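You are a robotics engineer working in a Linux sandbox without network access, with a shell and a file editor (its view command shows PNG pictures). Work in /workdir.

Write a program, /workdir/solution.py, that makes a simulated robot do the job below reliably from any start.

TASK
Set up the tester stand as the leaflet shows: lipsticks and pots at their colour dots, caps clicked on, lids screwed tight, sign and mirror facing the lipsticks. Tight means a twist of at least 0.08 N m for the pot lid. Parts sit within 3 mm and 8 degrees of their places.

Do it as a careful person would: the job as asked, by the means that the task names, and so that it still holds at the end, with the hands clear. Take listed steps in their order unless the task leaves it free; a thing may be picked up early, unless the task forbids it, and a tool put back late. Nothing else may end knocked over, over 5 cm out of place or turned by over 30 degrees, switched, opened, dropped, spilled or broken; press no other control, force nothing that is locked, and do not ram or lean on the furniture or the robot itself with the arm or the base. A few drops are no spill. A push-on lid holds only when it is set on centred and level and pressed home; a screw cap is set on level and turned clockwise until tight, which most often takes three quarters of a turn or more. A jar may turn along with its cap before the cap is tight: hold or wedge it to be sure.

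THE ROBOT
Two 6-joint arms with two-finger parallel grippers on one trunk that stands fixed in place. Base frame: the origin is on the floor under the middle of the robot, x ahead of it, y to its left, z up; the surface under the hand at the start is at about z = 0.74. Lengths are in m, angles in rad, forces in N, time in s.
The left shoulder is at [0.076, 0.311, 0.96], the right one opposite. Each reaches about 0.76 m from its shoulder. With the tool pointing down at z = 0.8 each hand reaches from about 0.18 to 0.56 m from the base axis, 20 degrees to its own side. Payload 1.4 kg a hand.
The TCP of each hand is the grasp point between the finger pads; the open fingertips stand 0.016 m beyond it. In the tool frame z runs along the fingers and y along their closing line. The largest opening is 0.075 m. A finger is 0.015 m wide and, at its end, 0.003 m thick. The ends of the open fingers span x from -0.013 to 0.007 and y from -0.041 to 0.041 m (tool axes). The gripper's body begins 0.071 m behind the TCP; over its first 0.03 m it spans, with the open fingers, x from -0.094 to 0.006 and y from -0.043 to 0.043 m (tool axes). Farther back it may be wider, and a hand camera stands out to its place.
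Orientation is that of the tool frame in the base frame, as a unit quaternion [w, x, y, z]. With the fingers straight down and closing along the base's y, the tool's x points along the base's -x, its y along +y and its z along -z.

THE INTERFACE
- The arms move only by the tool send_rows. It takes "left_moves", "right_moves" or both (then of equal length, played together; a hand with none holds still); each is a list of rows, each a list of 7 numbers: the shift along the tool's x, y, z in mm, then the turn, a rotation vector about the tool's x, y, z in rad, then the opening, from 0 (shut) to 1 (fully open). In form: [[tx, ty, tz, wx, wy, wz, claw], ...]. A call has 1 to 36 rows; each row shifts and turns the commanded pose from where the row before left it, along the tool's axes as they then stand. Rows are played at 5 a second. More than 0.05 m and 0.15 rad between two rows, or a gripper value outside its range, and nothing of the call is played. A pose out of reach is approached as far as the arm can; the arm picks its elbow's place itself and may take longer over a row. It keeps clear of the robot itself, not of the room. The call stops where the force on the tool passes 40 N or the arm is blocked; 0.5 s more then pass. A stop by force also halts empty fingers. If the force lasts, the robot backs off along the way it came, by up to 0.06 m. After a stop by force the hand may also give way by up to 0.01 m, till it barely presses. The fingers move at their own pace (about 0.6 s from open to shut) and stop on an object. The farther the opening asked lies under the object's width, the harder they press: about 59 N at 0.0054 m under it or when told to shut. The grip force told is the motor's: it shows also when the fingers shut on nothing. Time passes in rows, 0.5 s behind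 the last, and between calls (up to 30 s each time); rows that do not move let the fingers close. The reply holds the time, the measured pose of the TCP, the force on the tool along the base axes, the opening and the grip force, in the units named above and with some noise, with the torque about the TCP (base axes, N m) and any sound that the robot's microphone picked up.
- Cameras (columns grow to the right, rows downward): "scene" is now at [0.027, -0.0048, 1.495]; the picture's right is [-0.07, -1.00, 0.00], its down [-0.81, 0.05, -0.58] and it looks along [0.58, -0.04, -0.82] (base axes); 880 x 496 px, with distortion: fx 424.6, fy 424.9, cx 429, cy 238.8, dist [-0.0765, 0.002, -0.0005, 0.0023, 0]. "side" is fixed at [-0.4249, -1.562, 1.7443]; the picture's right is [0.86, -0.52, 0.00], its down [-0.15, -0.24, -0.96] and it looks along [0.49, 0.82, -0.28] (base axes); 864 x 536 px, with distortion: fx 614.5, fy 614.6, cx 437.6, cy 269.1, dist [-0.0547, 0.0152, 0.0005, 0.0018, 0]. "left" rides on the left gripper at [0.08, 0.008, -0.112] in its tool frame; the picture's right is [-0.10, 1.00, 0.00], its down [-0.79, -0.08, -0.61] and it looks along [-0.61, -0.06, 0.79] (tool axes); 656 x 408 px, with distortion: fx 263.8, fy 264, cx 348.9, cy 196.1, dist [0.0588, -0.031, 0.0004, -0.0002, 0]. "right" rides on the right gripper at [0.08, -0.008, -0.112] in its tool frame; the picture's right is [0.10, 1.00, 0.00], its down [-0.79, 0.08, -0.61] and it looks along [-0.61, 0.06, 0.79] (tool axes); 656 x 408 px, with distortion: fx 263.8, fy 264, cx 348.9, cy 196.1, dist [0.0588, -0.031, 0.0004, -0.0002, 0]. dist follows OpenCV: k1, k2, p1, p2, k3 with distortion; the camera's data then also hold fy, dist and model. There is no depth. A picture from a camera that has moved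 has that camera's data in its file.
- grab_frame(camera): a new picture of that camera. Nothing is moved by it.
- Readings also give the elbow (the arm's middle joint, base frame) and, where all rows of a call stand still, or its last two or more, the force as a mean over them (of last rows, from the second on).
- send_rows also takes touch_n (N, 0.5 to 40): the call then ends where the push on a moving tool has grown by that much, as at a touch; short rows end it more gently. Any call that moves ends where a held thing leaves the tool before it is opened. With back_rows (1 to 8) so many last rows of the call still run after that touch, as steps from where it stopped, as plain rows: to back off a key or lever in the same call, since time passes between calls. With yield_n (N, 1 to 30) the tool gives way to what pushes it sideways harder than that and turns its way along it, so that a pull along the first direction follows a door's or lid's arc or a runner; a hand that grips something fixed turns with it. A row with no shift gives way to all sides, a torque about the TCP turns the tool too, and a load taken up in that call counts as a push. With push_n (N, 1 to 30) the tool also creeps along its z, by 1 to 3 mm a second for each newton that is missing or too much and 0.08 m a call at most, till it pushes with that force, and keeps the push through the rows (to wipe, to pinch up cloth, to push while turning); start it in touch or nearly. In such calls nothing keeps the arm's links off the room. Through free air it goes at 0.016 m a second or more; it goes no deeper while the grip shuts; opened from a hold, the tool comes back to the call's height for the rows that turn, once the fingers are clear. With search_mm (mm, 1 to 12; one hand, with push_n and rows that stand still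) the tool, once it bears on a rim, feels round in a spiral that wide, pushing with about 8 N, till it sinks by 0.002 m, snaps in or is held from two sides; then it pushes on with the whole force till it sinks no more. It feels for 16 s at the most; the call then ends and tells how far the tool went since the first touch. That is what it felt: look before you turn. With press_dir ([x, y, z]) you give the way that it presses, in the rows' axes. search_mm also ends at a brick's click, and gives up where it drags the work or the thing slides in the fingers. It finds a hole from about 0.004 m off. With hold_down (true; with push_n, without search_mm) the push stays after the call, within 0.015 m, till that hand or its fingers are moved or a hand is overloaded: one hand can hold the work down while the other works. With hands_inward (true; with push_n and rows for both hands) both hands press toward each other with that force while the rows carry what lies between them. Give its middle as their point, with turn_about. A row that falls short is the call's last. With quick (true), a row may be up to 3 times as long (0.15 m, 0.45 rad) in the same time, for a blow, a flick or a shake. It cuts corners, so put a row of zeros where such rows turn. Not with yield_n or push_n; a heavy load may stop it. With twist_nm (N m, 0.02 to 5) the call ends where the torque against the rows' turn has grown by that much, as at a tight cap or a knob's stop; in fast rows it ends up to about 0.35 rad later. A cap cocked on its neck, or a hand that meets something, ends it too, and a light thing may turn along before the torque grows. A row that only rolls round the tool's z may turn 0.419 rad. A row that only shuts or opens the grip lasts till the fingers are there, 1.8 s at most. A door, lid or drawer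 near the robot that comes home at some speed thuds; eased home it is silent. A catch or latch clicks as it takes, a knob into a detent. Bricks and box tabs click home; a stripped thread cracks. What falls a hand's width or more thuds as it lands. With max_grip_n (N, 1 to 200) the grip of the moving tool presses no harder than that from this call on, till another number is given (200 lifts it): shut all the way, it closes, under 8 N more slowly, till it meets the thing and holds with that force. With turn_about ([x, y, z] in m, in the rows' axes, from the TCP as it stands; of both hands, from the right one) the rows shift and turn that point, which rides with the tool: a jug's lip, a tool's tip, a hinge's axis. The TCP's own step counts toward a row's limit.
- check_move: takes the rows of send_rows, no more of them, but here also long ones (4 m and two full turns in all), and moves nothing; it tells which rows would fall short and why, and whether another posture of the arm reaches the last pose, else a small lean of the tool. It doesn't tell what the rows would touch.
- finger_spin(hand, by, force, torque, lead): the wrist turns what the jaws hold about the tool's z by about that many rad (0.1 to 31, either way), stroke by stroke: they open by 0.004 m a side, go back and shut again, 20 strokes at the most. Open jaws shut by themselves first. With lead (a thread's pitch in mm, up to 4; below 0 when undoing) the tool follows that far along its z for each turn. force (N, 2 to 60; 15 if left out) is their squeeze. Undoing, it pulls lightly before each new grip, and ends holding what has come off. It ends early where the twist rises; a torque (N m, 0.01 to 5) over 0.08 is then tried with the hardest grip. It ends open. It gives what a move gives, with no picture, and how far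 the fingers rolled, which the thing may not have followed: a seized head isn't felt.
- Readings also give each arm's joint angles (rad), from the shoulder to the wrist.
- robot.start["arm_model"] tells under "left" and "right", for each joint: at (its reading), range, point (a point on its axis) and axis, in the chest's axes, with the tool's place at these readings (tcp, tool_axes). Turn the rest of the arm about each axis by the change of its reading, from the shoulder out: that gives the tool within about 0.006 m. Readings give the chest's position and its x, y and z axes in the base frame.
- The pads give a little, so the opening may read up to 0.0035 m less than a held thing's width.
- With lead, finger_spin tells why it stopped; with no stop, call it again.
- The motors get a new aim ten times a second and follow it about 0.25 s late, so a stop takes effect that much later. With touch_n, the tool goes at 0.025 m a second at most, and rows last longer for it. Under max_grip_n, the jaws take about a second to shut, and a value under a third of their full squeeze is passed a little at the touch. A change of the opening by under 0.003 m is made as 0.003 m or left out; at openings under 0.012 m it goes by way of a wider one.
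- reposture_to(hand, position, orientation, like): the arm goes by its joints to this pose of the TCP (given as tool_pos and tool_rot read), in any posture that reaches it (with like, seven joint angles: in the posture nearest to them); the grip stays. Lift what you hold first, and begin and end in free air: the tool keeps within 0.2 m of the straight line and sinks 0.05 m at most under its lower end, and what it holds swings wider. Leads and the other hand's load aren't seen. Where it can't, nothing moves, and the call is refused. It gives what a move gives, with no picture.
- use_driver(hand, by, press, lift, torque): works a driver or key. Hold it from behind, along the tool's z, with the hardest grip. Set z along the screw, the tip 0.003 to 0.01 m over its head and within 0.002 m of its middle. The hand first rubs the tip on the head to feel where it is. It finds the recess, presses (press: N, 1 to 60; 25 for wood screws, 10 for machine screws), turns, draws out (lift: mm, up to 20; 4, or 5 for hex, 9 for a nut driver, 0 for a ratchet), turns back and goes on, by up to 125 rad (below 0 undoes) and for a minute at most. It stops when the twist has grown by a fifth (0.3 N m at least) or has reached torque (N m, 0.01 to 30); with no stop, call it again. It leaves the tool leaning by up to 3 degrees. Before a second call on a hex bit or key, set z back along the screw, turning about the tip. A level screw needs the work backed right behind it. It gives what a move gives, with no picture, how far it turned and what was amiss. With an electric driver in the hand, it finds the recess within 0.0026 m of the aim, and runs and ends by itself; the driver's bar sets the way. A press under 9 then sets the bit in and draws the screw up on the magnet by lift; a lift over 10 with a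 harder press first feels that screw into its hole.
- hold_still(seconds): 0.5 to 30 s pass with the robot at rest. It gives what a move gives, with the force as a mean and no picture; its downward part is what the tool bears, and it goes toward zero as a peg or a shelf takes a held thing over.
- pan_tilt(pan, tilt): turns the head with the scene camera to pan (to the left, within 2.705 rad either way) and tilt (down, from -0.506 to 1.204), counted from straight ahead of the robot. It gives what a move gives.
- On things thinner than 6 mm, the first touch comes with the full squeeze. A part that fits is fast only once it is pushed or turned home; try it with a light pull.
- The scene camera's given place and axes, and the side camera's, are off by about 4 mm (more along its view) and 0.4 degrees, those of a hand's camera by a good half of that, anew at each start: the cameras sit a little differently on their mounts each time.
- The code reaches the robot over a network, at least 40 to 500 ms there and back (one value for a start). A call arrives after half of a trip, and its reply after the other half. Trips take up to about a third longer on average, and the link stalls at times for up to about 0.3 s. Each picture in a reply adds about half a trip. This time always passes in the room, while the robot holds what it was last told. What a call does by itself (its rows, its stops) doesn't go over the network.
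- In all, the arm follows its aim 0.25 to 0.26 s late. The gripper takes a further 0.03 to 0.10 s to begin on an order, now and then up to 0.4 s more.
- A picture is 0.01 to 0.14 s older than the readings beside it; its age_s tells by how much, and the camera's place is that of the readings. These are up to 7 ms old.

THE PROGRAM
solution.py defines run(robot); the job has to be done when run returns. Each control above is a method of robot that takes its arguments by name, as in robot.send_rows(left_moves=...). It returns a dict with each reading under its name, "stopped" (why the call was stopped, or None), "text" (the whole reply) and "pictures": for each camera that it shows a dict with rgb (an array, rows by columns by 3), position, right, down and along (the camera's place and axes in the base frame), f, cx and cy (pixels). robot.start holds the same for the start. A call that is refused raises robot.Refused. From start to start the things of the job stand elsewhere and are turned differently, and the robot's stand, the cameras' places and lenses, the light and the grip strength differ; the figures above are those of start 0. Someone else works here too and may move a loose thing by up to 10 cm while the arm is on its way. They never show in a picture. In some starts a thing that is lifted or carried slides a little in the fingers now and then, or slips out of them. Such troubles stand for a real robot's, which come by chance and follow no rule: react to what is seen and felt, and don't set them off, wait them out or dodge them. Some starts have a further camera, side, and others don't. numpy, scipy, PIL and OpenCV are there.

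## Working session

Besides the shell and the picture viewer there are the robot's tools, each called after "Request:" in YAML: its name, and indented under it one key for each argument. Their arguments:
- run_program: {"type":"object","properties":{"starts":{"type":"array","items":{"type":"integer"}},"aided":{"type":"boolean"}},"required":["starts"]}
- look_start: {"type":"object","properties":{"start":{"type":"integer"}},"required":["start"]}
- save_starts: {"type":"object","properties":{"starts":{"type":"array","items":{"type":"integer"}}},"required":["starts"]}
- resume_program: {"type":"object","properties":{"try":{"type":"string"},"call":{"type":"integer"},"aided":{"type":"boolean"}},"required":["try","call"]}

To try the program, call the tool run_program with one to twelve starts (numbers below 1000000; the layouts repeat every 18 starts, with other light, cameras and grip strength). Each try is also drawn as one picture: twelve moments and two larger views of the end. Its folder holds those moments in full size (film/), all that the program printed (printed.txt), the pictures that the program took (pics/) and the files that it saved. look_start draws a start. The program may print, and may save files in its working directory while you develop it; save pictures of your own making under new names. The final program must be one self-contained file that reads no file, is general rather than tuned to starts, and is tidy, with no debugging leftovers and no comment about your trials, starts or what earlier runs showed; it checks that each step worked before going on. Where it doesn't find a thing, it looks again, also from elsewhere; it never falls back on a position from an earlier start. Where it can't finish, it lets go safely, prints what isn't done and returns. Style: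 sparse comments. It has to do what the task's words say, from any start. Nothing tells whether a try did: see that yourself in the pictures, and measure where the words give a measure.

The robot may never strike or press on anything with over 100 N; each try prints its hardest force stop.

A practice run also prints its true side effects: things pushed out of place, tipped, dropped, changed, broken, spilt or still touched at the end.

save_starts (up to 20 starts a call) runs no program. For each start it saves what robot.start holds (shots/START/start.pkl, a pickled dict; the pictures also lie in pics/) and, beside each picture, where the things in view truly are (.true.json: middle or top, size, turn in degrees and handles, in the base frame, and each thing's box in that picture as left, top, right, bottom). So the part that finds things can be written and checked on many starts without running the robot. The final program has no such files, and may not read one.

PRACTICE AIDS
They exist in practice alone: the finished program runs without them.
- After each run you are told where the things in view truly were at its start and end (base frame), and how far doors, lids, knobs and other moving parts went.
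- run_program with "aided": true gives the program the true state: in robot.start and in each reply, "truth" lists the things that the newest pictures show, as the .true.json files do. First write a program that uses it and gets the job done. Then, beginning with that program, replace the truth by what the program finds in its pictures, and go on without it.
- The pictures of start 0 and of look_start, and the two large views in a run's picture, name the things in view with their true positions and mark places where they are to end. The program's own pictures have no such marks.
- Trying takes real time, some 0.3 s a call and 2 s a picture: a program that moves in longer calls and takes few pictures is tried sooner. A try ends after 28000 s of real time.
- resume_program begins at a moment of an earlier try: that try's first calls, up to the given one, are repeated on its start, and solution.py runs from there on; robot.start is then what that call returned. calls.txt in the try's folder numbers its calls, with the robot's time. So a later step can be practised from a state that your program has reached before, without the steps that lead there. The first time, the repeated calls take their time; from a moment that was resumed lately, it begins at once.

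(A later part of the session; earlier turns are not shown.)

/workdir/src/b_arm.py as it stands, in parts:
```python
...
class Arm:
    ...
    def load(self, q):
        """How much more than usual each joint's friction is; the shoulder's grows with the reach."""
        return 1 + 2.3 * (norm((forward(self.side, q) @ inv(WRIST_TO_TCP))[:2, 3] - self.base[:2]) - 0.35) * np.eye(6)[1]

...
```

Request:
run_program:
  starts: [81,82,83,84,85,86,87,88,89]

```text
start 81: the program ran to its end; ended at 2104 s after 1156 calls; force stops 0; side effects: none; picture: runs/055_start81/film.png
truly, at the start (base frame, m): tester stand middle [0.54, -0.09, 0.76], turned -90.0 degrees; tester lipstick middle [0.537, 0.171, 0.78], turned -91.0 degrees; tester lipstick middle [0.335, 0.211, 0.774], turned 13.0 degrees; tester lipstick middle [0.476, 0.122, 0.78], turned -91.0 degrees; tester lipstick middle [0.538, 0.221, 0.78], turned -91.0 degrees; tester lipstick middle [0.392, 0.192, 0.774], turned -69.0 degrees; cream pot middle [0.475, -0.44, 0.764], turned -90.0 degrees; cream pot middle [0.492, -0.269, 0.764], turned 87.0 degrees; cream pot middle [0.473, -0.36, 0.764], turned -166.0 degrees; swab cup middle [0.702, -0.467, 0.774], turned 42.0 degrees; tester sign middle [0.663, 0.193, 0.796], turned -91.0 degrees; tester mirror middle [0.655, -0.415, 0.796], turned -90.0 degrees; lipstick cap middle [0.624, 0.284, 0.756], turned 94.0 degrees; lipstick cap middle [0.582, 0.219, 0.756], turned 96.0 degrees; lipstick cap middle [0.597, 0.169, 0.767], turned -1.0 degrees; lipstick cap middle [0.596, 0.114, 0.767], turned -1.0 degrees
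truly, at the end (base frame, m): tester stand middle [0.332, -0.037, 0.76], turned -90.0 degrees; tester lipstick middle [0.284, 0.063, 0.784], turned -162.0 degrees; tester lipstick middle [0.284, 0.013, 0.784], turned -57.0 degrees; tester lipstick middle [0.283, -0.037, 0.784], turned -140.0 degrees; tester lipstick middle [0.285, -0.087, 0.784], turned -162.0 degrees; tester lipstick middle [0.284, -0.137, 0.784], turned -157.0 degrees; cream pot middle [0.339, 0.061, 0.778], turned -92.0 degrees; cream pot middle [0.339, -0.003, 0.778], turned 88.0 degrees; cream pot middle [0.34, -0.067, 0.778], turned 178.0 degrees; swab cup middle [0.341, -0.135, 0.794], turned 24.0 degrees; tester sign middle [0.393, 0.012, 0.81], turned -90.0 degrees; tester mirror middle [0.394, -0.123, 0.81], turned -90.0 degrees; lipstick cap middle [0.284, -0.137, 0.803], turned 100.0 degrees; lipstick cap middle [0.283, -0.037, 0.803], turned 91.0 degrees; lipstick cap middle [0.284, 0.063, 0.803], turned -71.0 degrees; lipstick cap middle [0.284, 0.013, 0.803], turned -70.0 degrees
Setback: no swab cup is in sight and in reach
Setback: no swab cup is in sight and in reach
Setback: the cap is not where it was
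The tester stand is set up.

start 82: the program ran to its end; ended at 1726 s after 1005 calls; force stops 0; side effects: none; picture: runs/055_start82/film.png
truly, at the start (base frame, m): tester stand middle [0.54, -0.09, 0.76], turned -90.0 degrees; tester lipstick middle [0.53, 0.165, 0.78], turned -90.0 degrees; tester lipstick middle [0.293, 0.255, 0.774], turned -30.0 degrees; tester lipstick middle [0.456, 0.134, 0.78], turned 25.0 degrees; tester lipstick middle [0.53, 0.215, 0.78], turned -90.0 degrees; tester lipstick middle [0.47, 0.19, 0.78], turned -90.0 degrees; cream pot middle [0.465, -0.441, 0.764], turned -90.0 degrees; cream pot middle [0.473, -0.305, 0.764], turned -60.0 degrees; cream pot middle [0.465, -0.371, 0.764], turned -90.0 degrees; swab cup middle [0.644, -0.326, 0.78], turned -156.0 degrees; tester sign middle [0.655, 0.19, 0.796], turned -90.0 degrees; tester mirror middle [0.645, -0.416, 0.796], turned -90.0 degrees; lipstick cap middle [0.574, 0.275, 0.756], turned -52.0 degrees; lipstick cap middle [0.572, 0.209, 0.756], turned -161.0 degrees; lipstick cap middle [0.564, 0.16, 0.756], turned 120.0 degrees; lipstick cap middle [0.619, 0.074, 0.754], turned -35.0 degrees
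truly, at the end (base frame, m): tester stand middle [0.338, -0.041, 0.76], turned -91.0 degrees; tester lipstick middle [0.291, 0.061, 0.784], turned -141.0 degrees; tester lipstick middle [0.291, 0.011, 0.784], turned -60.0 degrees; tester lipstick middle [0.29, -0.039, 0.784], turned -46.0 degrees; tester lipstick middle [0.29, -0.09, 0.784], turned -161.0 degrees; tester lipstick middle [0.288, -0.141, 0.784], turned 119.0 degrees; cream pot middle [0.347, 0.057, 0.778], turned -93.0 degrees; cream pot middle [0.346, -0.007, 0.778], turned -93.0 degrees; cream pot middle [0.345, -0.071, 0.778], turned -93.0 degrees; swab cup middle [0.345, -0.139, 0.794], turned -107.0 degrees; tester sign middle [0.401, 0.007, 0.81], turned -91.0 degrees; tester mirror middle [0.399, -0.127, 0.81], turned -91.0 degrees; lipstick cap middle [0.29, -0.039, 0.803], turned 104.0 degrees; lipstick cap middle [0.29, -0.09, 0.803], turned 68.0 degrees; lipstick cap middle [0.291, 0.011, 0.803], turned 64.0 degrees; lipstick cap middle [0.288, -0.141, 0.803], turned 114.0 degrees
The tester stand is set up.

start 83: the program ran to its end; ended at 2112 s after 1053 calls; force stops 0; side effects: none; picture: runs/055_start83/film.png
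truly, at the start (base frame, m): tester stand middle [0.49, 0.01, 0.76], turned -90.0 degrees; tester lipstick middle [0.48, 0.265, 0.78], turned -90.0 degrees; tester lipstick middle [0.341, 0.36, 0.749], turned -86.0 degrees; tester lipstick middle [0.442, 0.222, 0.78], turned 56.0 degrees; tester lipstick middle [0.48, 0.315, 0.78], turned -90.0 degrees; tester lipstick middle [0.243, 0.267, 0.774], turned -79.0 degrees; cream pot middle [0.429, -0.36, 0.764], turned 154.0 degrees; cream pot middle [0.444, -0.185, 0.764], turned -140.0 degrees; cream pot middle [0.425, -0.27, 0.764], turned -90.0 degrees; swab cup middle [0.69, -0.353, 0.757], turned -88.0 degrees; tester sign middle [0.605, 0.29, 0.796], turned -90.0 degrees; tester mirror middle [0.605, -0.315, 0.796], turned -90.0 degrees; lipstick cap middle [0.54, 0.37, 0.767], turned 0.0 degrees; lipstick cap middle [0.54, 0.32, 0.767], turned 0.0 degrees; lipstick cap middle [0.54, 0.265, 0.767], turned 0.0 degrees; lipstick cap middle [0.573, 0.222, 0.756], turned -140.0 degrees
truly, at the end (base frame, m): tester stand middle [0.33, 0.002, 0.76], turned -91.0 degrees; tester lipstick middle [0.283, 0.103, 0.784], turned -161.0 degrees; tester lipstick middle [0.283, 0.053, 0.784], turned -143.0 degrees; tester lipstick middle [0.282, 0.003, 0.784], turned -12.0 degrees; tester lipstick middle [0.282, -0.048, 0.784], turned 178.0 degrees; tester lipstick middle [0.28, -0.097, 0.784], turned -92.0 degrees; cream pot middle [0.339, 0.1, 0.778], turned 87.0 degrees; cream pot middle [0.339, 0.036, 0.778], turned -93.0 degrees; cream pot middle [0.338, -0.028, 0.778], turned -93.0 degrees; swab cup middle [0.337, -0.096, 0.794], turned 47.0 degrees; tester sign middle [0.393, 0.049, 0.81], turned -91.0 degrees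; tester mirror middle [0.391, -0.086, 0.81], turned -91.0 degrees; lipstick cap middle [0.282, 0.003, 0.803], turned -69.0 degrees; lipstick cap middle [0.283, 0.103, 0.803], turned -165.0 degrees; lipstick cap middle [0.283, 0.053, 0.803], turned -4.0 degrees; lipstick cap middle [0.282, -0.048, 0.803], turned -91.0 degrees
Setback: the orange lipstick is not where it was
The tester stand is set up.

start 84: the program ran to its end; ended at 1876 s after 983 calls; force stops 0; side effects: none; picture: runs/055_start84/film.png
truly, at the start (base frame, m): tester stand middle [0.505, -0.132, 0.76], turned -169.0 degrees; tester lipstick middle [0.53, 0.165, 0.78], turned -90.0 degrees; tester lipstick middle [0.301, 0.229, 0.774], turned 64.0 degrees; tester lipstick middle [0.471, 0.082, 0.78], turned -121.0 degrees; tester lipstick middle [0.53, 0.215, 0.78], turned -90.0 degrees; tester lipstick middle [0.462, 0.166, 0.78], turned -163.0 degrees; cream pot middle [0.475, -0.44, 0.764], turned -90.0 degrees; cream pot middle [0.48, -0.289, 0.764], turned 144.0 degrees; cream pot middle [0.471, -0.387, 0.764], turned -84.0 degrees; swab cup middle [0.657, -0.306, 0.78], turned -140.0 degrees; tester sign middle [0.655, 0.19, 0.796], turned -90.0 degrees; tester mirror middle [0.655, -0.415, 0.796], turned -90.0 degrees; lipstick cap middle [0.577, 0.269, 0.756], turned -163.0 degrees; lipstick cap middle [0.59, 0.22, 0.767], turned 0.0 degrees; lipstick cap middle [0.59, 0.165, 0.767], turned 0.0 degrees; lipstick cap middle [0.612, 0.128, 0.756], turned -78.0 degrees
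truly, at the end (base frame, m): tester stand middle [0.335, -0.036, 0.76], turned -90.0 degrees; tester lipstick middle [0.287, 0.065, 0.784], turned -139.0 degrees; tester lipstick middle [0.287, 0.014, 0.784], turned 34.0 degrees; tester lipstick middle [0.287, -0.035, 0.784], turned -170.0 degrees; tester lipstick middle [0.286, -0.085, 0.784], turned -160.0 degrees; tester lipstick middle [0.286, -0.136, 0.784], turned 106.0 degrees; cream pot middle [0.343, 0.062, 0.778], turned -2.0 degrees; cream pot middle [0.342, -0.002, 0.778], turned 180.0 degrees; cream pot middle [0.343, -0.066, 0.778], turned -2.0 degrees; swab cup middle [0.343, -0.134, 0.794], turned -91.0 degrees; tester sign middle [0.397, 0.013, 0.81], turned -90.0 degrees; tester mirror middle [0.396, -0.123, 0.81], turned -90.0 degrees; lipstick cap middle [0.286, -0.136, 0.803], turned 36.0 degrees; lipstick cap middle [0.287, 0.014, 0.803], turned -68.0 degrees; lipstick cap middle [0.287, -0.035, 0.803], turned -63.0 degrees; lipstick cap middle [0.286, -0.085, 0.803], turned -32.0 degrees
Setback: the yellow pot has slipped from the fingers
Setback: the lid is not where it was
The tester stand is set up.

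start 85: the program ran to its end; ended at 2265 s after 1083 calls; force stops 0; side effects: none; picture: runs/055_start85/film.png
truly, at the start (base frame, m): tester stand middle [0.534, -0.123, 0.76], turned -167.0 degrees; tester lipstick middle [0.53, 0.165, 0.78], turned -90.0 degrees; tester lipstick middle [0.395, 0.244, 0.749], turned 92.0 degrees; tester lipstick middle [0.462, 0.06, 0.774], turned -115.0 degrees; tester lipstick middle [0.53, 0.215, 0.78], turned -90.0 degrees; tester lipstick middle [0.392, 0.195, 0.749], turned -89.0 degrees; cream pot middle [0.495, -0.463, 0.764], turned -12.0 degrees; cream pot middle [0.476, -0.312, 0.764], turned 40.0 degrees; cream pot middle [0.502, -0.375, 0.764], turned -92.0 degrees; swab cup middle [0.633, -0.466, 0.78], turned -100.0 degrees; tester sign middle [0.655, 0.19, 0.796], turned -90.0 degrees; tester mirror middle [0.668, -0.413, 0.796], turned -90.0 degrees; lipstick cap middle [0.597, 0.277, 0.756], turned 98.0 degrees; lipstick cap middle [0.613, 0.209, 0.756], turned -177.0 degrees; lipstick cap middle [0.581, 0.171, 0.756], turned 174.0 degrees; lipstick cap middle [0.59, 0.11, 0.767], turned 0.0 degrees
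truly, at the end (base frame, m): tester stand middle [0.347, -0.033, 0.76], turned -89.0 degrees; tester lipstick middle [0.297, 0.067, 0.784], turned -140.0 degrees; tester lipstick middle [0.299, 0.017, 0.784], turned 102.0 degrees; tester lipstick middle [0.298, -0.033, 0.784], turned -164.0 degrees; tester lipstick middle [0.3, -0.084, 0.784], turned -141.0 degrees; tester lipstick middle [0.301, -0.134, 0.784], turned -90.0 degrees; cream pot middle [0.354, 0.065, 0.778], turned -91.0 degrees; cream pot middle [0.355, 0.001, 0.778], turned 88.0 degrees; cream pot middle [0.355, -0.063, 0.778], turned -91.0 degrees; swab cup middle [0.356, -0.13, 0.794], turned -29.0 degrees; tester sign middle [0.408, 0.017, 0.81], turned -89.0 degrees; tester mirror middle [0.41, -0.119, 0.81], turned -90.0 degrees; lipstick cap middle [0.301, -0.134, 0.803], turned 32.0 degrees; lipstick cap middle [0.299, 0.017, 0.803], turned -55.0 degrees; lipstick cap middle [0.298, -0.033, 0.803], turned 83.0 degrees; lipstick cap middle [0.297, 0.067, 0.803], turned 112.0 degrees
The tester stand is set up.

start 86: the program ran to its end; ended at 2036 s after 1077 calls; force stops 0; side effects: none; picture: runs/055_start86/film.png
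truly, at the start (base frame, m): tester stand middle [0.48, -0.145, 0.76], turned -178.0 degrees; tester lipstick middle [0.507, 0.1, 0.78], turned 91.0 degrees; tester lipstick middle [0.443, 0.261, 0.778], turned -179.0 degrees; tester lipstick middle [0.468, 0.063, 0.78], turned -90.0 degrees; tester lipstick middle [0.529, 0.163, 0.78], turned -90.0 degrees; tester lipstick middle [0.46, 0.16, 0.78], turned 68.0 degrees; cream pot middle [0.482, -0.485, 0.764], turned 37.0 degrees; cream pot middle [0.475, -0.35, 0.764], turned -90.0 degrees; cream pot middle [0.475, -0.42, 0.764], turned -90.0 degrees; swab cup middle [0.721, -0.38, 0.757], turned -90.0 degrees; tester sign middle [0.654, 0.137, 0.796], turned -90.0 degrees; tester mirror middle [0.655, -0.465, 0.796], turned -90.0 degrees; lipstick cap middle [0.613, 0.228, 0.756], turned -113.0 degrees; lipstick cap middle [0.6, 0.195, 0.756], turned 163.0 degrees; lipstick cap middle [0.606, 0.147, 0.756], turned 143.0 degrees; lipstick cap middle [0.611, -0.01, 0.75], turned 97.0 degrees
truly, at the end (base frame, m): tester stand middle [0.333, -0.043, 0.76], turned -90.0 degrees; tester lipstick middle [0.285, 0.058, 0.784], turned 40.0 degrees; tester lipstick middle [0.286, 0.008, 0.784], turned 172.0 degrees; tester lipstick middle [0.285, -0.042, 0.784], turned -141.0 degrees; tester lipstick middle [0.285, -0.092, 0.784], turned -142.0 degrees; tester lipstick middle [0.285, -0.143, 0.784], turned -87.0 degrees; cream pot middle [0.342, 0.055, 0.778], turned 88.0 degrees; cream pot middle [0.341, -0.009, 0.778], turned -3.0 degrees; cream pot middle [0.341, -0.073, 0.778], turned -92.0 degrees; swab cup middle [0.341, -0.14, 0.794], turned -122.0 degrees; tester sign middle [0.395, 0.006, 0.81], turned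 -90.0 degrees; tester mirror middle [0.394, -0.13, 0.81], turned -90.0 degrees; lipstick cap middle [0.285, -0.092, 0.803], turned -123.0 degrees; lipstick cap middle [0.286, 0.008, 0.803], turned 84.0 degrees; lipstick cap middle [0.285, -0.143, 0.803], turned -28.0 degrees; lipstick cap middle [0.285, -0.042, 0.803], turned 113.0 degrees
The tester stand is set up.

start 87: the program ran to its end; ended at 1846 s after 925 calls; force stops 0; side effects: none; picture: runs/055_start87/film.png
truly, at the start (base frame, m): tester stand middle [0.512, 0.004, 0.76], turned -95.0 degrees; tester lipstick middle [0.53, 0.265, 0.78], turned -90.0 degrees; tester lipstick middle [0.28, 0.275, 0.774], turned 93.0 degrees; tester lipstick middle [0.491, 0.246, 0.78], turned -8.0 degrees; tester lipstick middle [0.53, 0.315, 0.78], turned -90.0 degrees; tester lipstick middle [0.363, 0.27, 0.774], turned -178.0 degrees; cream pot middle [0.466, -0.347, 0.764], turned -90.0 degrees; cream pot middle [0.465, -0.207, 0.764], turned -90.0 degrees; cream pot middle [0.482, -0.273, 0.764], turned 134.0 degrees; swab cup middle [0.603, -0.347, 0.78], turned 163.0 degrees; tester sign middle [0.655, 0.29, 0.796], turned -90.0 degrees; tester mirror middle [0.646, -0.321, 0.796], turned -90.0 degrees; lipstick cap middle [0.585, 0.39, 0.756], turned -139.0 degrees; lipstick cap middle [0.568, 0.299, 0.756], turned 12.0 degrees; lipstick cap middle [0.604, 0.271, 0.756], turned 168.0 degrees; lipstick cap middle [0.59, 0.21, 0.767], turned 0.0 degrees
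truly, at the end (base frame, m): tester stand middle [0.334, -0.041, 0.76], turned -91.0 degrees; tester lipstick middle [0.287, 0.059, 0.784], turned 179.0 degrees; tester lipstick middle [0.287, 0.009, 0.784], turned 81.0 degrees; tester lipstick middle [0.287, -0.041, 0.784], turned 44.0 degrees; tester lipstick middle [0.286, -0.09, 0.784], turned -161.0 degrees; tester lipstick middle [0.285, -0.142, 0.784], turned 14.0 degrees; cream pot middle [0.343, 0.057, 0.778], turned -93.0 degrees; cream pot middle [0.342, -0.007, 0.778], turned -93.0 degrees; cream pot middle [0.342, -0.071, 0.778], turned 87.0 degrees; swab cup middle [0.341, -0.14, 0.794], turned -147.0 degrees; tester sign middle [0.397, 0.007, 0.81], turned -90.0 degrees; tester mirror middle [0.395, -0.129, 0.81], turned -90.0 degrees; lipstick cap middle [0.285, -0.142, 0.803], turned -34.0 degrees; lipstick cap middle [0.286, -0.09, 0.803], turned -132.0 degrees; lipstick cap middle [0.287, -0.041, 0.803], turned -124.0 degrees; lipstick cap middle [0.287, 0.059, 0.803], turned -70.0 degrees
The tester stand is set up.

start 88: the program ran to its end; ended at 1704 s after 918 calls; force stops 0; side effects: none; picture: runs/055_start88/film.png
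truly, at the start (base frame, m): tester stand middle [0.471, -0.097, 0.76], turned 154.0 degrees; tester lipstick middle [0.529, 0.156, 0.78], turned -90.0 degrees; tester lipstick middle [0.287, 0.231, 0.774], turned -92.0 degrees; tester lipstick middle [0.463, 0.136, 0.78], turned 124.0 degrees; tester lipstick middle [0.552, 0.193, 0.78], turned -10.0 degrees; tester lipstick middle [0.469, 0.18, 0.78], turned -90.0 degrees; cream pot middle [0.475, -0.44, 0.764], turned -90.0 degrees; cream pot middle [0.475, -0.3, 0.764], turned -90.0 degrees; cream pot middle [0.462, -0.378, 0.764], turned -120.0 degrees; swab cup middle [0.721, -0.268, 0.774], turned -88.0 degrees; tester sign middle [0.654, 0.181, 0.796], turned -90.0 degrees; tester mirror middle [0.655, -0.415, 0.796], turned -90.0 degrees; lipstick cap middle [0.603, 0.279, 0.756], turned 5.0 degrees; lipstick cap middle [0.589, 0.211, 0.767], turned 0.0 degrees; lipstick cap middle [0.589, 0.156, 0.767], turned 0.0 degrees; lipstick cap middle [0.579, 0.109, 0.756], turned -164.0 degrees
truly, at the end (base frame, m): tester stand middle [0.332, -0.035, 0.76], turned -91.0 degrees; tester lipstick middle [0.286, 0.066, 0.784], turned -62.0 degrees; tester lipstick middle [0.285, 0.016, 0.784], turned -101.0 degrees; tester lipstick middle [0.284, -0.034, 0.784], turned 74.0 degrees; tester lipstick middle [0.283, -0.085, 0.784], turned 160.0 degrees; tester lipstick middle [0.283, -0.135, 0.784], turned -141.0 degrees; cream pot middle [0.341, 0.063, 0.778], turned -3.0 degrees; cream pot middle [0.34, -0.001, 0.778], turned -3.0 degrees; cream pot middle [0.339, -0.065, 0.778], turned -2.0 degrees; swab cup middle [0.339, -0.133, 0.794], turned -142.0 degrees; tester sign middle [0.395, 0.013, 0.81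], turned -91.0 degrees; tester mirror middle [0.393, -0.123, 0.81], turned -91.0 degrees; lipstick cap middle [0.283, -0.135, 0.803], turned -155.0 degrees; lipstick cap middle [0.286, 0.066, 0.803], turned -68.0 degrees; lipstick cap middle [0.285, 0.016, 0.803], turned -50.0 degrees; lipstick cap middle [0.283, -0.085, 0.803], turned -94.0 degrees
The tester stand is set up.

start 89: the program ran to its end; ended at 1811 s after 1013 calls; force stops 0; side effects: none; picture: runs/055_start89/film.png
truly, at the start (base frame, m): tester stand middle [0.495, -0.036, 0.76], turned -168.0 degrees; tester lipstick middle [0.53, 0.265, 0.78], turned -90.0 degrees; tester lipstick middle [0.399, 0.369, 0.749], turned 91.0 degrees; tester lipstick middle [0.47, 0.215, 0.78], turned -90.0 degrees; tester lipstick middle [0.53, 0.315, 0.78], turned -90.0 degrees; tester lipstick middle [0.436, 0.256, 0.78], turned 114.0 degrees; cream pot middle [0.475, -0.34, 0.764], turned -90.0 degrees; cream pot middle [0.475, -0.2, 0.764], turned -90.0 degrees; cream pot middle [0.475, -0.27, 0.764], turned -90.0 degrees; swab cup middle [0.722, -0.22, 0.757], turned 89.0 degrees; tester sign middle [0.655, 0.29, 0.796], turned -90.0 degrees; tester mirror middle [0.655, -0.315, 0.796], turned -90.0 degrees; lipstick cap middle [0.592, 0.395, 0.756], turned 161.0 degrees; lipstick cap middle [0.59, 0.32, 0.767], turned 0.0 degrees; lipstick cap middle [0.59, 0.265, 0.767], turned 0.0 degrees; lipstick cap middle [0.567, 0.218, 0.756], turned -157.0 degrees
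truly, at the end (base frame, m): tester stand middle [0.341, -0.038, 0.76], turned -91.0 degrees; tester lipstick middle [0.296, 0.063, 0.784], turned -161.0 degrees; tester lipstick middle [0.295, 0.013, 0.784], turned -72.0 degrees; tester lipstick middle [0.293, -0.037, 0.784], turned -161.0 degrees; tester lipstick middle [0.293, -0.087, 0.784], turned -161.0 degrees; tester lipstick middle [0.292, -0.137, 0.784], turned -55.0 degrees; cream pot middle [0.351, 0.06, 0.778], turned -3.0 degrees; cream pot middle [0.35, -0.005, 0.778], turned -1.0 degrees; cream pot middle [0.348, -0.068, 0.778], turned -94.0 degrees; swab cup middle [0.348, -0.136, 0.794], turned -32.0 degrees; tester sign middle [0.404, 0.01, 0.81], turned -91.0 degrees; tester mirror middle [0.402, -0.125, 0.81], turned -91.0 degrees; lipstick cap middle [0.292, -0.137, 0.803], turned -34.0 degrees; lipstick cap middle [0.295, 0.013, 0.803], turned -73.0 degrees; lipstick cap middle [0.293, -0.037, 0.803], turned -70.0 degrees; lipstick cap middle [0.293, -0.087, 0.803], turned 144.0 degrees
The tester stand is set up.
```

```bash
cd /workdir && for d in runs/054_start72 runs/055_start89; do ls $d/pics | tail -8; done; cat > endview.py <<'E'
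import sys,glob,json,numpy as np,cv2
runs=[d for a in sys.argv[1:] for d in sorted(glob.glob(f'runs/{a}_start*'))]
tiles=[]
for d in runs:
    f=sorted(glob.glob(d+'/pics/*_scene.png'),key=lambda s:int(s.split('/')[-1].split('_')[0]))[-1]
    c=json.load(open(f[:-4]+'.json'))
    im=cv2.imread(f)
    p=np.array([0.335,-0.035,0.785])-np.array(c['position'])
    u=c['cx']+c['f']*(p@c['right'])/(p@c['along']); v=c['cy']+c['f']*(p@c['down'])/(p@c['along'])
    t=cv2.getRectSubPix(im,(210,130),(float(u),float(v)))
    t=cv2.resize(t,None,fx=2.6,fy=2.6,interpolation=cv2.INTER_CUBIC)
    cv2.putText(t,d.split('/')[-1],(4,16),0,0.55,(0,255,255),2)
    tiles.append(t)
while len(tiles)%3: tiles.append(tiles[0]*0)
cv2.imwrite('v/ends.png',np.vstack([np.hstack(tiles[i:i+3]) for i in range(0,len(tiles),3)]))
E
python endview.py 054 && cp v/ends.png v/ends054.png && python endview.py 055 && cp v/ends.png v/ends055.png
```

```text
992_left.json
992_left.png
995_left.json
995_left.png
997_left.json
997_left.png
999_left.json
999_left.png
979_right.json
979_right.png
990_right.json
990_right.png
991_right.json
991_right.png
993_right.json
993_right.png
```

View /workdir/v/ends054.png

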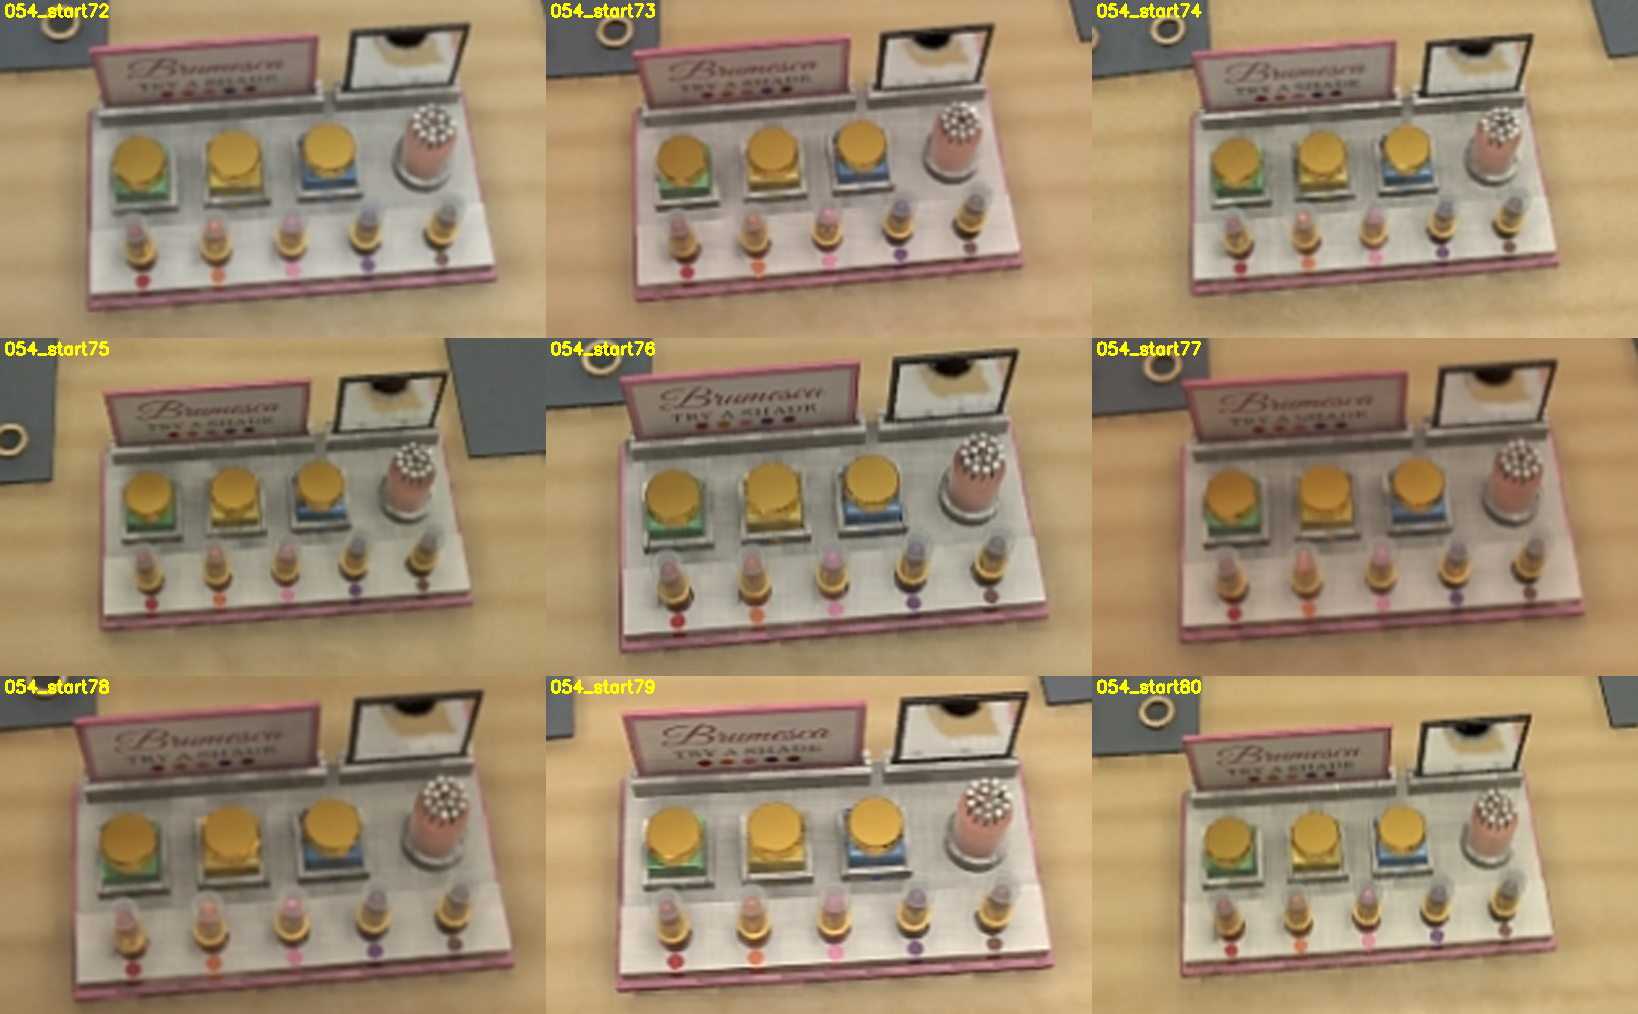

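View /workdir/v/ends055.png

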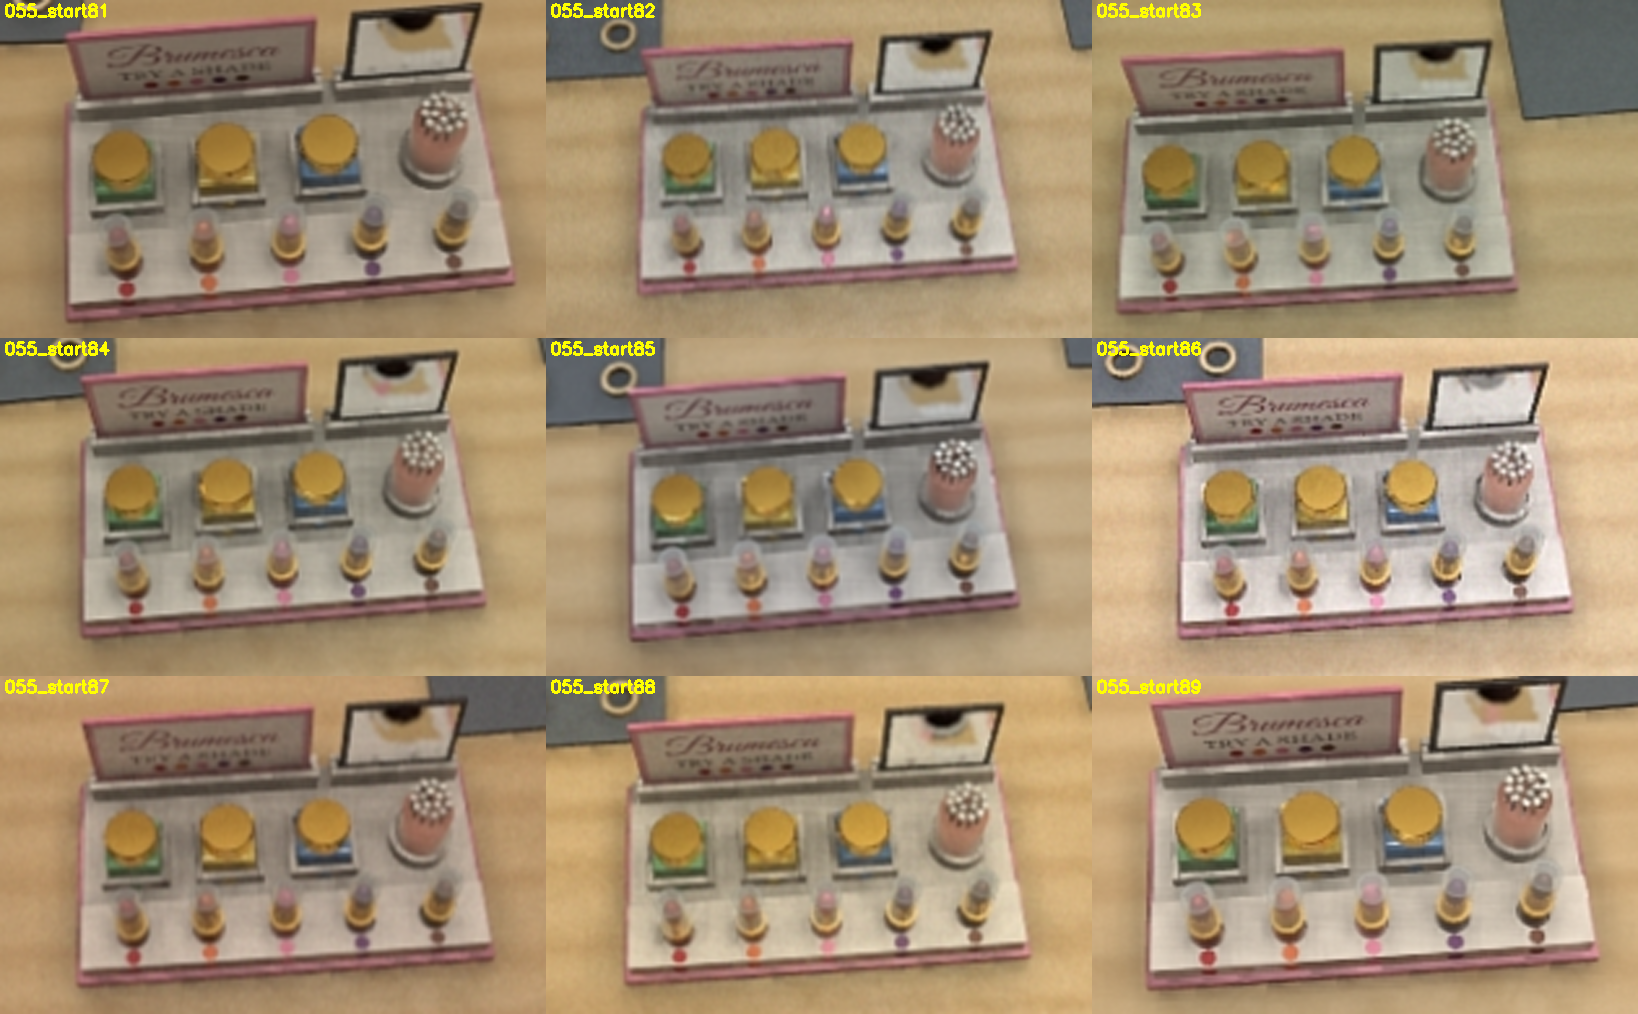

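```bash
cd /workdir && cp solution.py old/final_18of18.py && grep -n "^class \|^def \|^# ---" solution.py | awk -F: '{printf "%s:%s | ", $1, substr($2,1,40)}' | head -c 6000; echo; wc -c solution.py
```

```text
25:class Setback(Exception) | 29:# -------------------------------------- | 31:def rot(vector) | 35:def rotvec(R) | 39:def frame(p=(0, 0, 0), R=np.eye(3)) | 45:def twist(x) | 49:def untwist(T) | 53:def inv(T) | 57:def apply(T, points) | 61:def shifted(T, by) | 65:def upright(x, y, z, yaw=0.0) | 69:def heading(v) | 73:def wrap(angle, period=2 * np.pi) | 77:def norm(v) | 81:def unit(v) | 85:def pointing(azimuth, tilt, roll=0.0) | 90:def gauss_newton(residual, x, steps) | 98:# -------------------------------------- | 115:def forward(side, q) | 121:def backward(side, T) | 138:class Arm | 331:# -------------------------------------- | 340:def sample(image, uv) | 346:def balanced(rgb) | 357:class View | 402:def smoothed(view) | 406:def straight_edge(a, b, bright, count) | 413:def round_edge(centre, radius, bright, c | 419:def box_edge(x0, x1, y0, y1, z, bright,  | 426:def behind_boxes(points, eye, boxes) | 434:def image_edges(view, edges, T) | 442:def nearest_peak(strength, offsets, reac | 453:def edge_misses(view, edges, T, reach) | 470:def firmness(sigma) | 474:def fit_edges(sights, T, prior, stiffnes | 488:def slide_edges(view, edges, poses, reac | 506:# -------------------------------------- | 513:def stand_model() | 541:def fit_fingers(view) | 558:def stand_edges_in(view, T) | 563:def fit_stand(view, prior, sigma, slide= | 583:def flattened(T) | 587:class Floor | 608:def framed(half_x, half_y, rim) | 617:def find_stand(view, former) | 632:def calibrate(arm, sightings, stands) | 657:def sighting(k, view, T, H, noise) | 662:# -------------------------------------- |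 676:def paint_table() | 698:def likeness(paint, rgb) | 703:def tone(rgb) | 709:def sheen(inside, outside) | 717:def seen_mean(values, free) | 724:def oblong(x, y) | 728:class Shape | 830:class Clear(Shape) | 846:class Plate(Shape) | 859:def slab(x, y, z, paint) | 863:def lipstick(shade) | 869:def pot(shade) | 883:# -------------------------------------- | 888:def lattice(reach, step, dimensions=2) | 893:def posed(shape, centre, R) | 897:def find_fixture(view, shape, around, re | 912:def find_mats(view) | 920:def level(mats, points) | 926:def clue_map(views, floor, paint, height | 942:def likely_spots(views, clue, obstacles, | 959:def best_views(views, point, count) | 966:def attitude(bearing, tilt, spin=0.0) | 970:def levelled(shape, R) | 977:def climb(shape, views, mats, centre, R, | 999:def search(shape, views, mats, centre, t | 1020:def find_plate(shape, views, around, rea | 1031:def find_held_plate(shape, view, prior,  | 1048:def fit_shape(shape, view, prior, axes,  | 1073:# -------------------------------------- | 1075:def solid(T, size, cylinder=False) | 1080:def block(low, high, T=np.eye(4)) | 1085:def distances(points, obstacle) | 1093:def close_to(points, obstacles, reach) | 1100:def clearance(points, obstacles, enough= | 1105:def hand_points(opening) | 1125:def screened(points, eye, obstacles) | 1132:# -------------------------------------- | 1134:class Kind | 1161:def kinds_for(arm) | 1165:class Seat | 1190:class Part | 1219:class Table | 1412:# -------------------------------------- | 1426:class Cell | 1609:# -------------------------------------- | 1614:class Grasp | 1627:def side_grasps(kind, holds, leans) | 1633:def edge_grasps(ways) | 1639:def cramped_grasps(kind, R) | 1652:def plate_grasps(kind) | 1659:def way_out(T) | 1663:def awkwardness(arm, T) | 1673:class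 Planner | 1797:# -------------------------------------- | 1802:def work_place(table) | 1809:def stand_grips() | 1819:def stand_paths(start, goal) | 1835:def plan_shift(table, arm, goal) | 1851:# -------------------------------------- | 1853:class Hands(Cell) | 1973:# -------------------------------------- | 1978:class Mouth | 2013:class Fitter(Hands) | 2190:# -------------------------------------- | 2192:class Job(Fitter) | 2413:def insist(action) | 2420:def run(robot) | 
122575 solution.py
```

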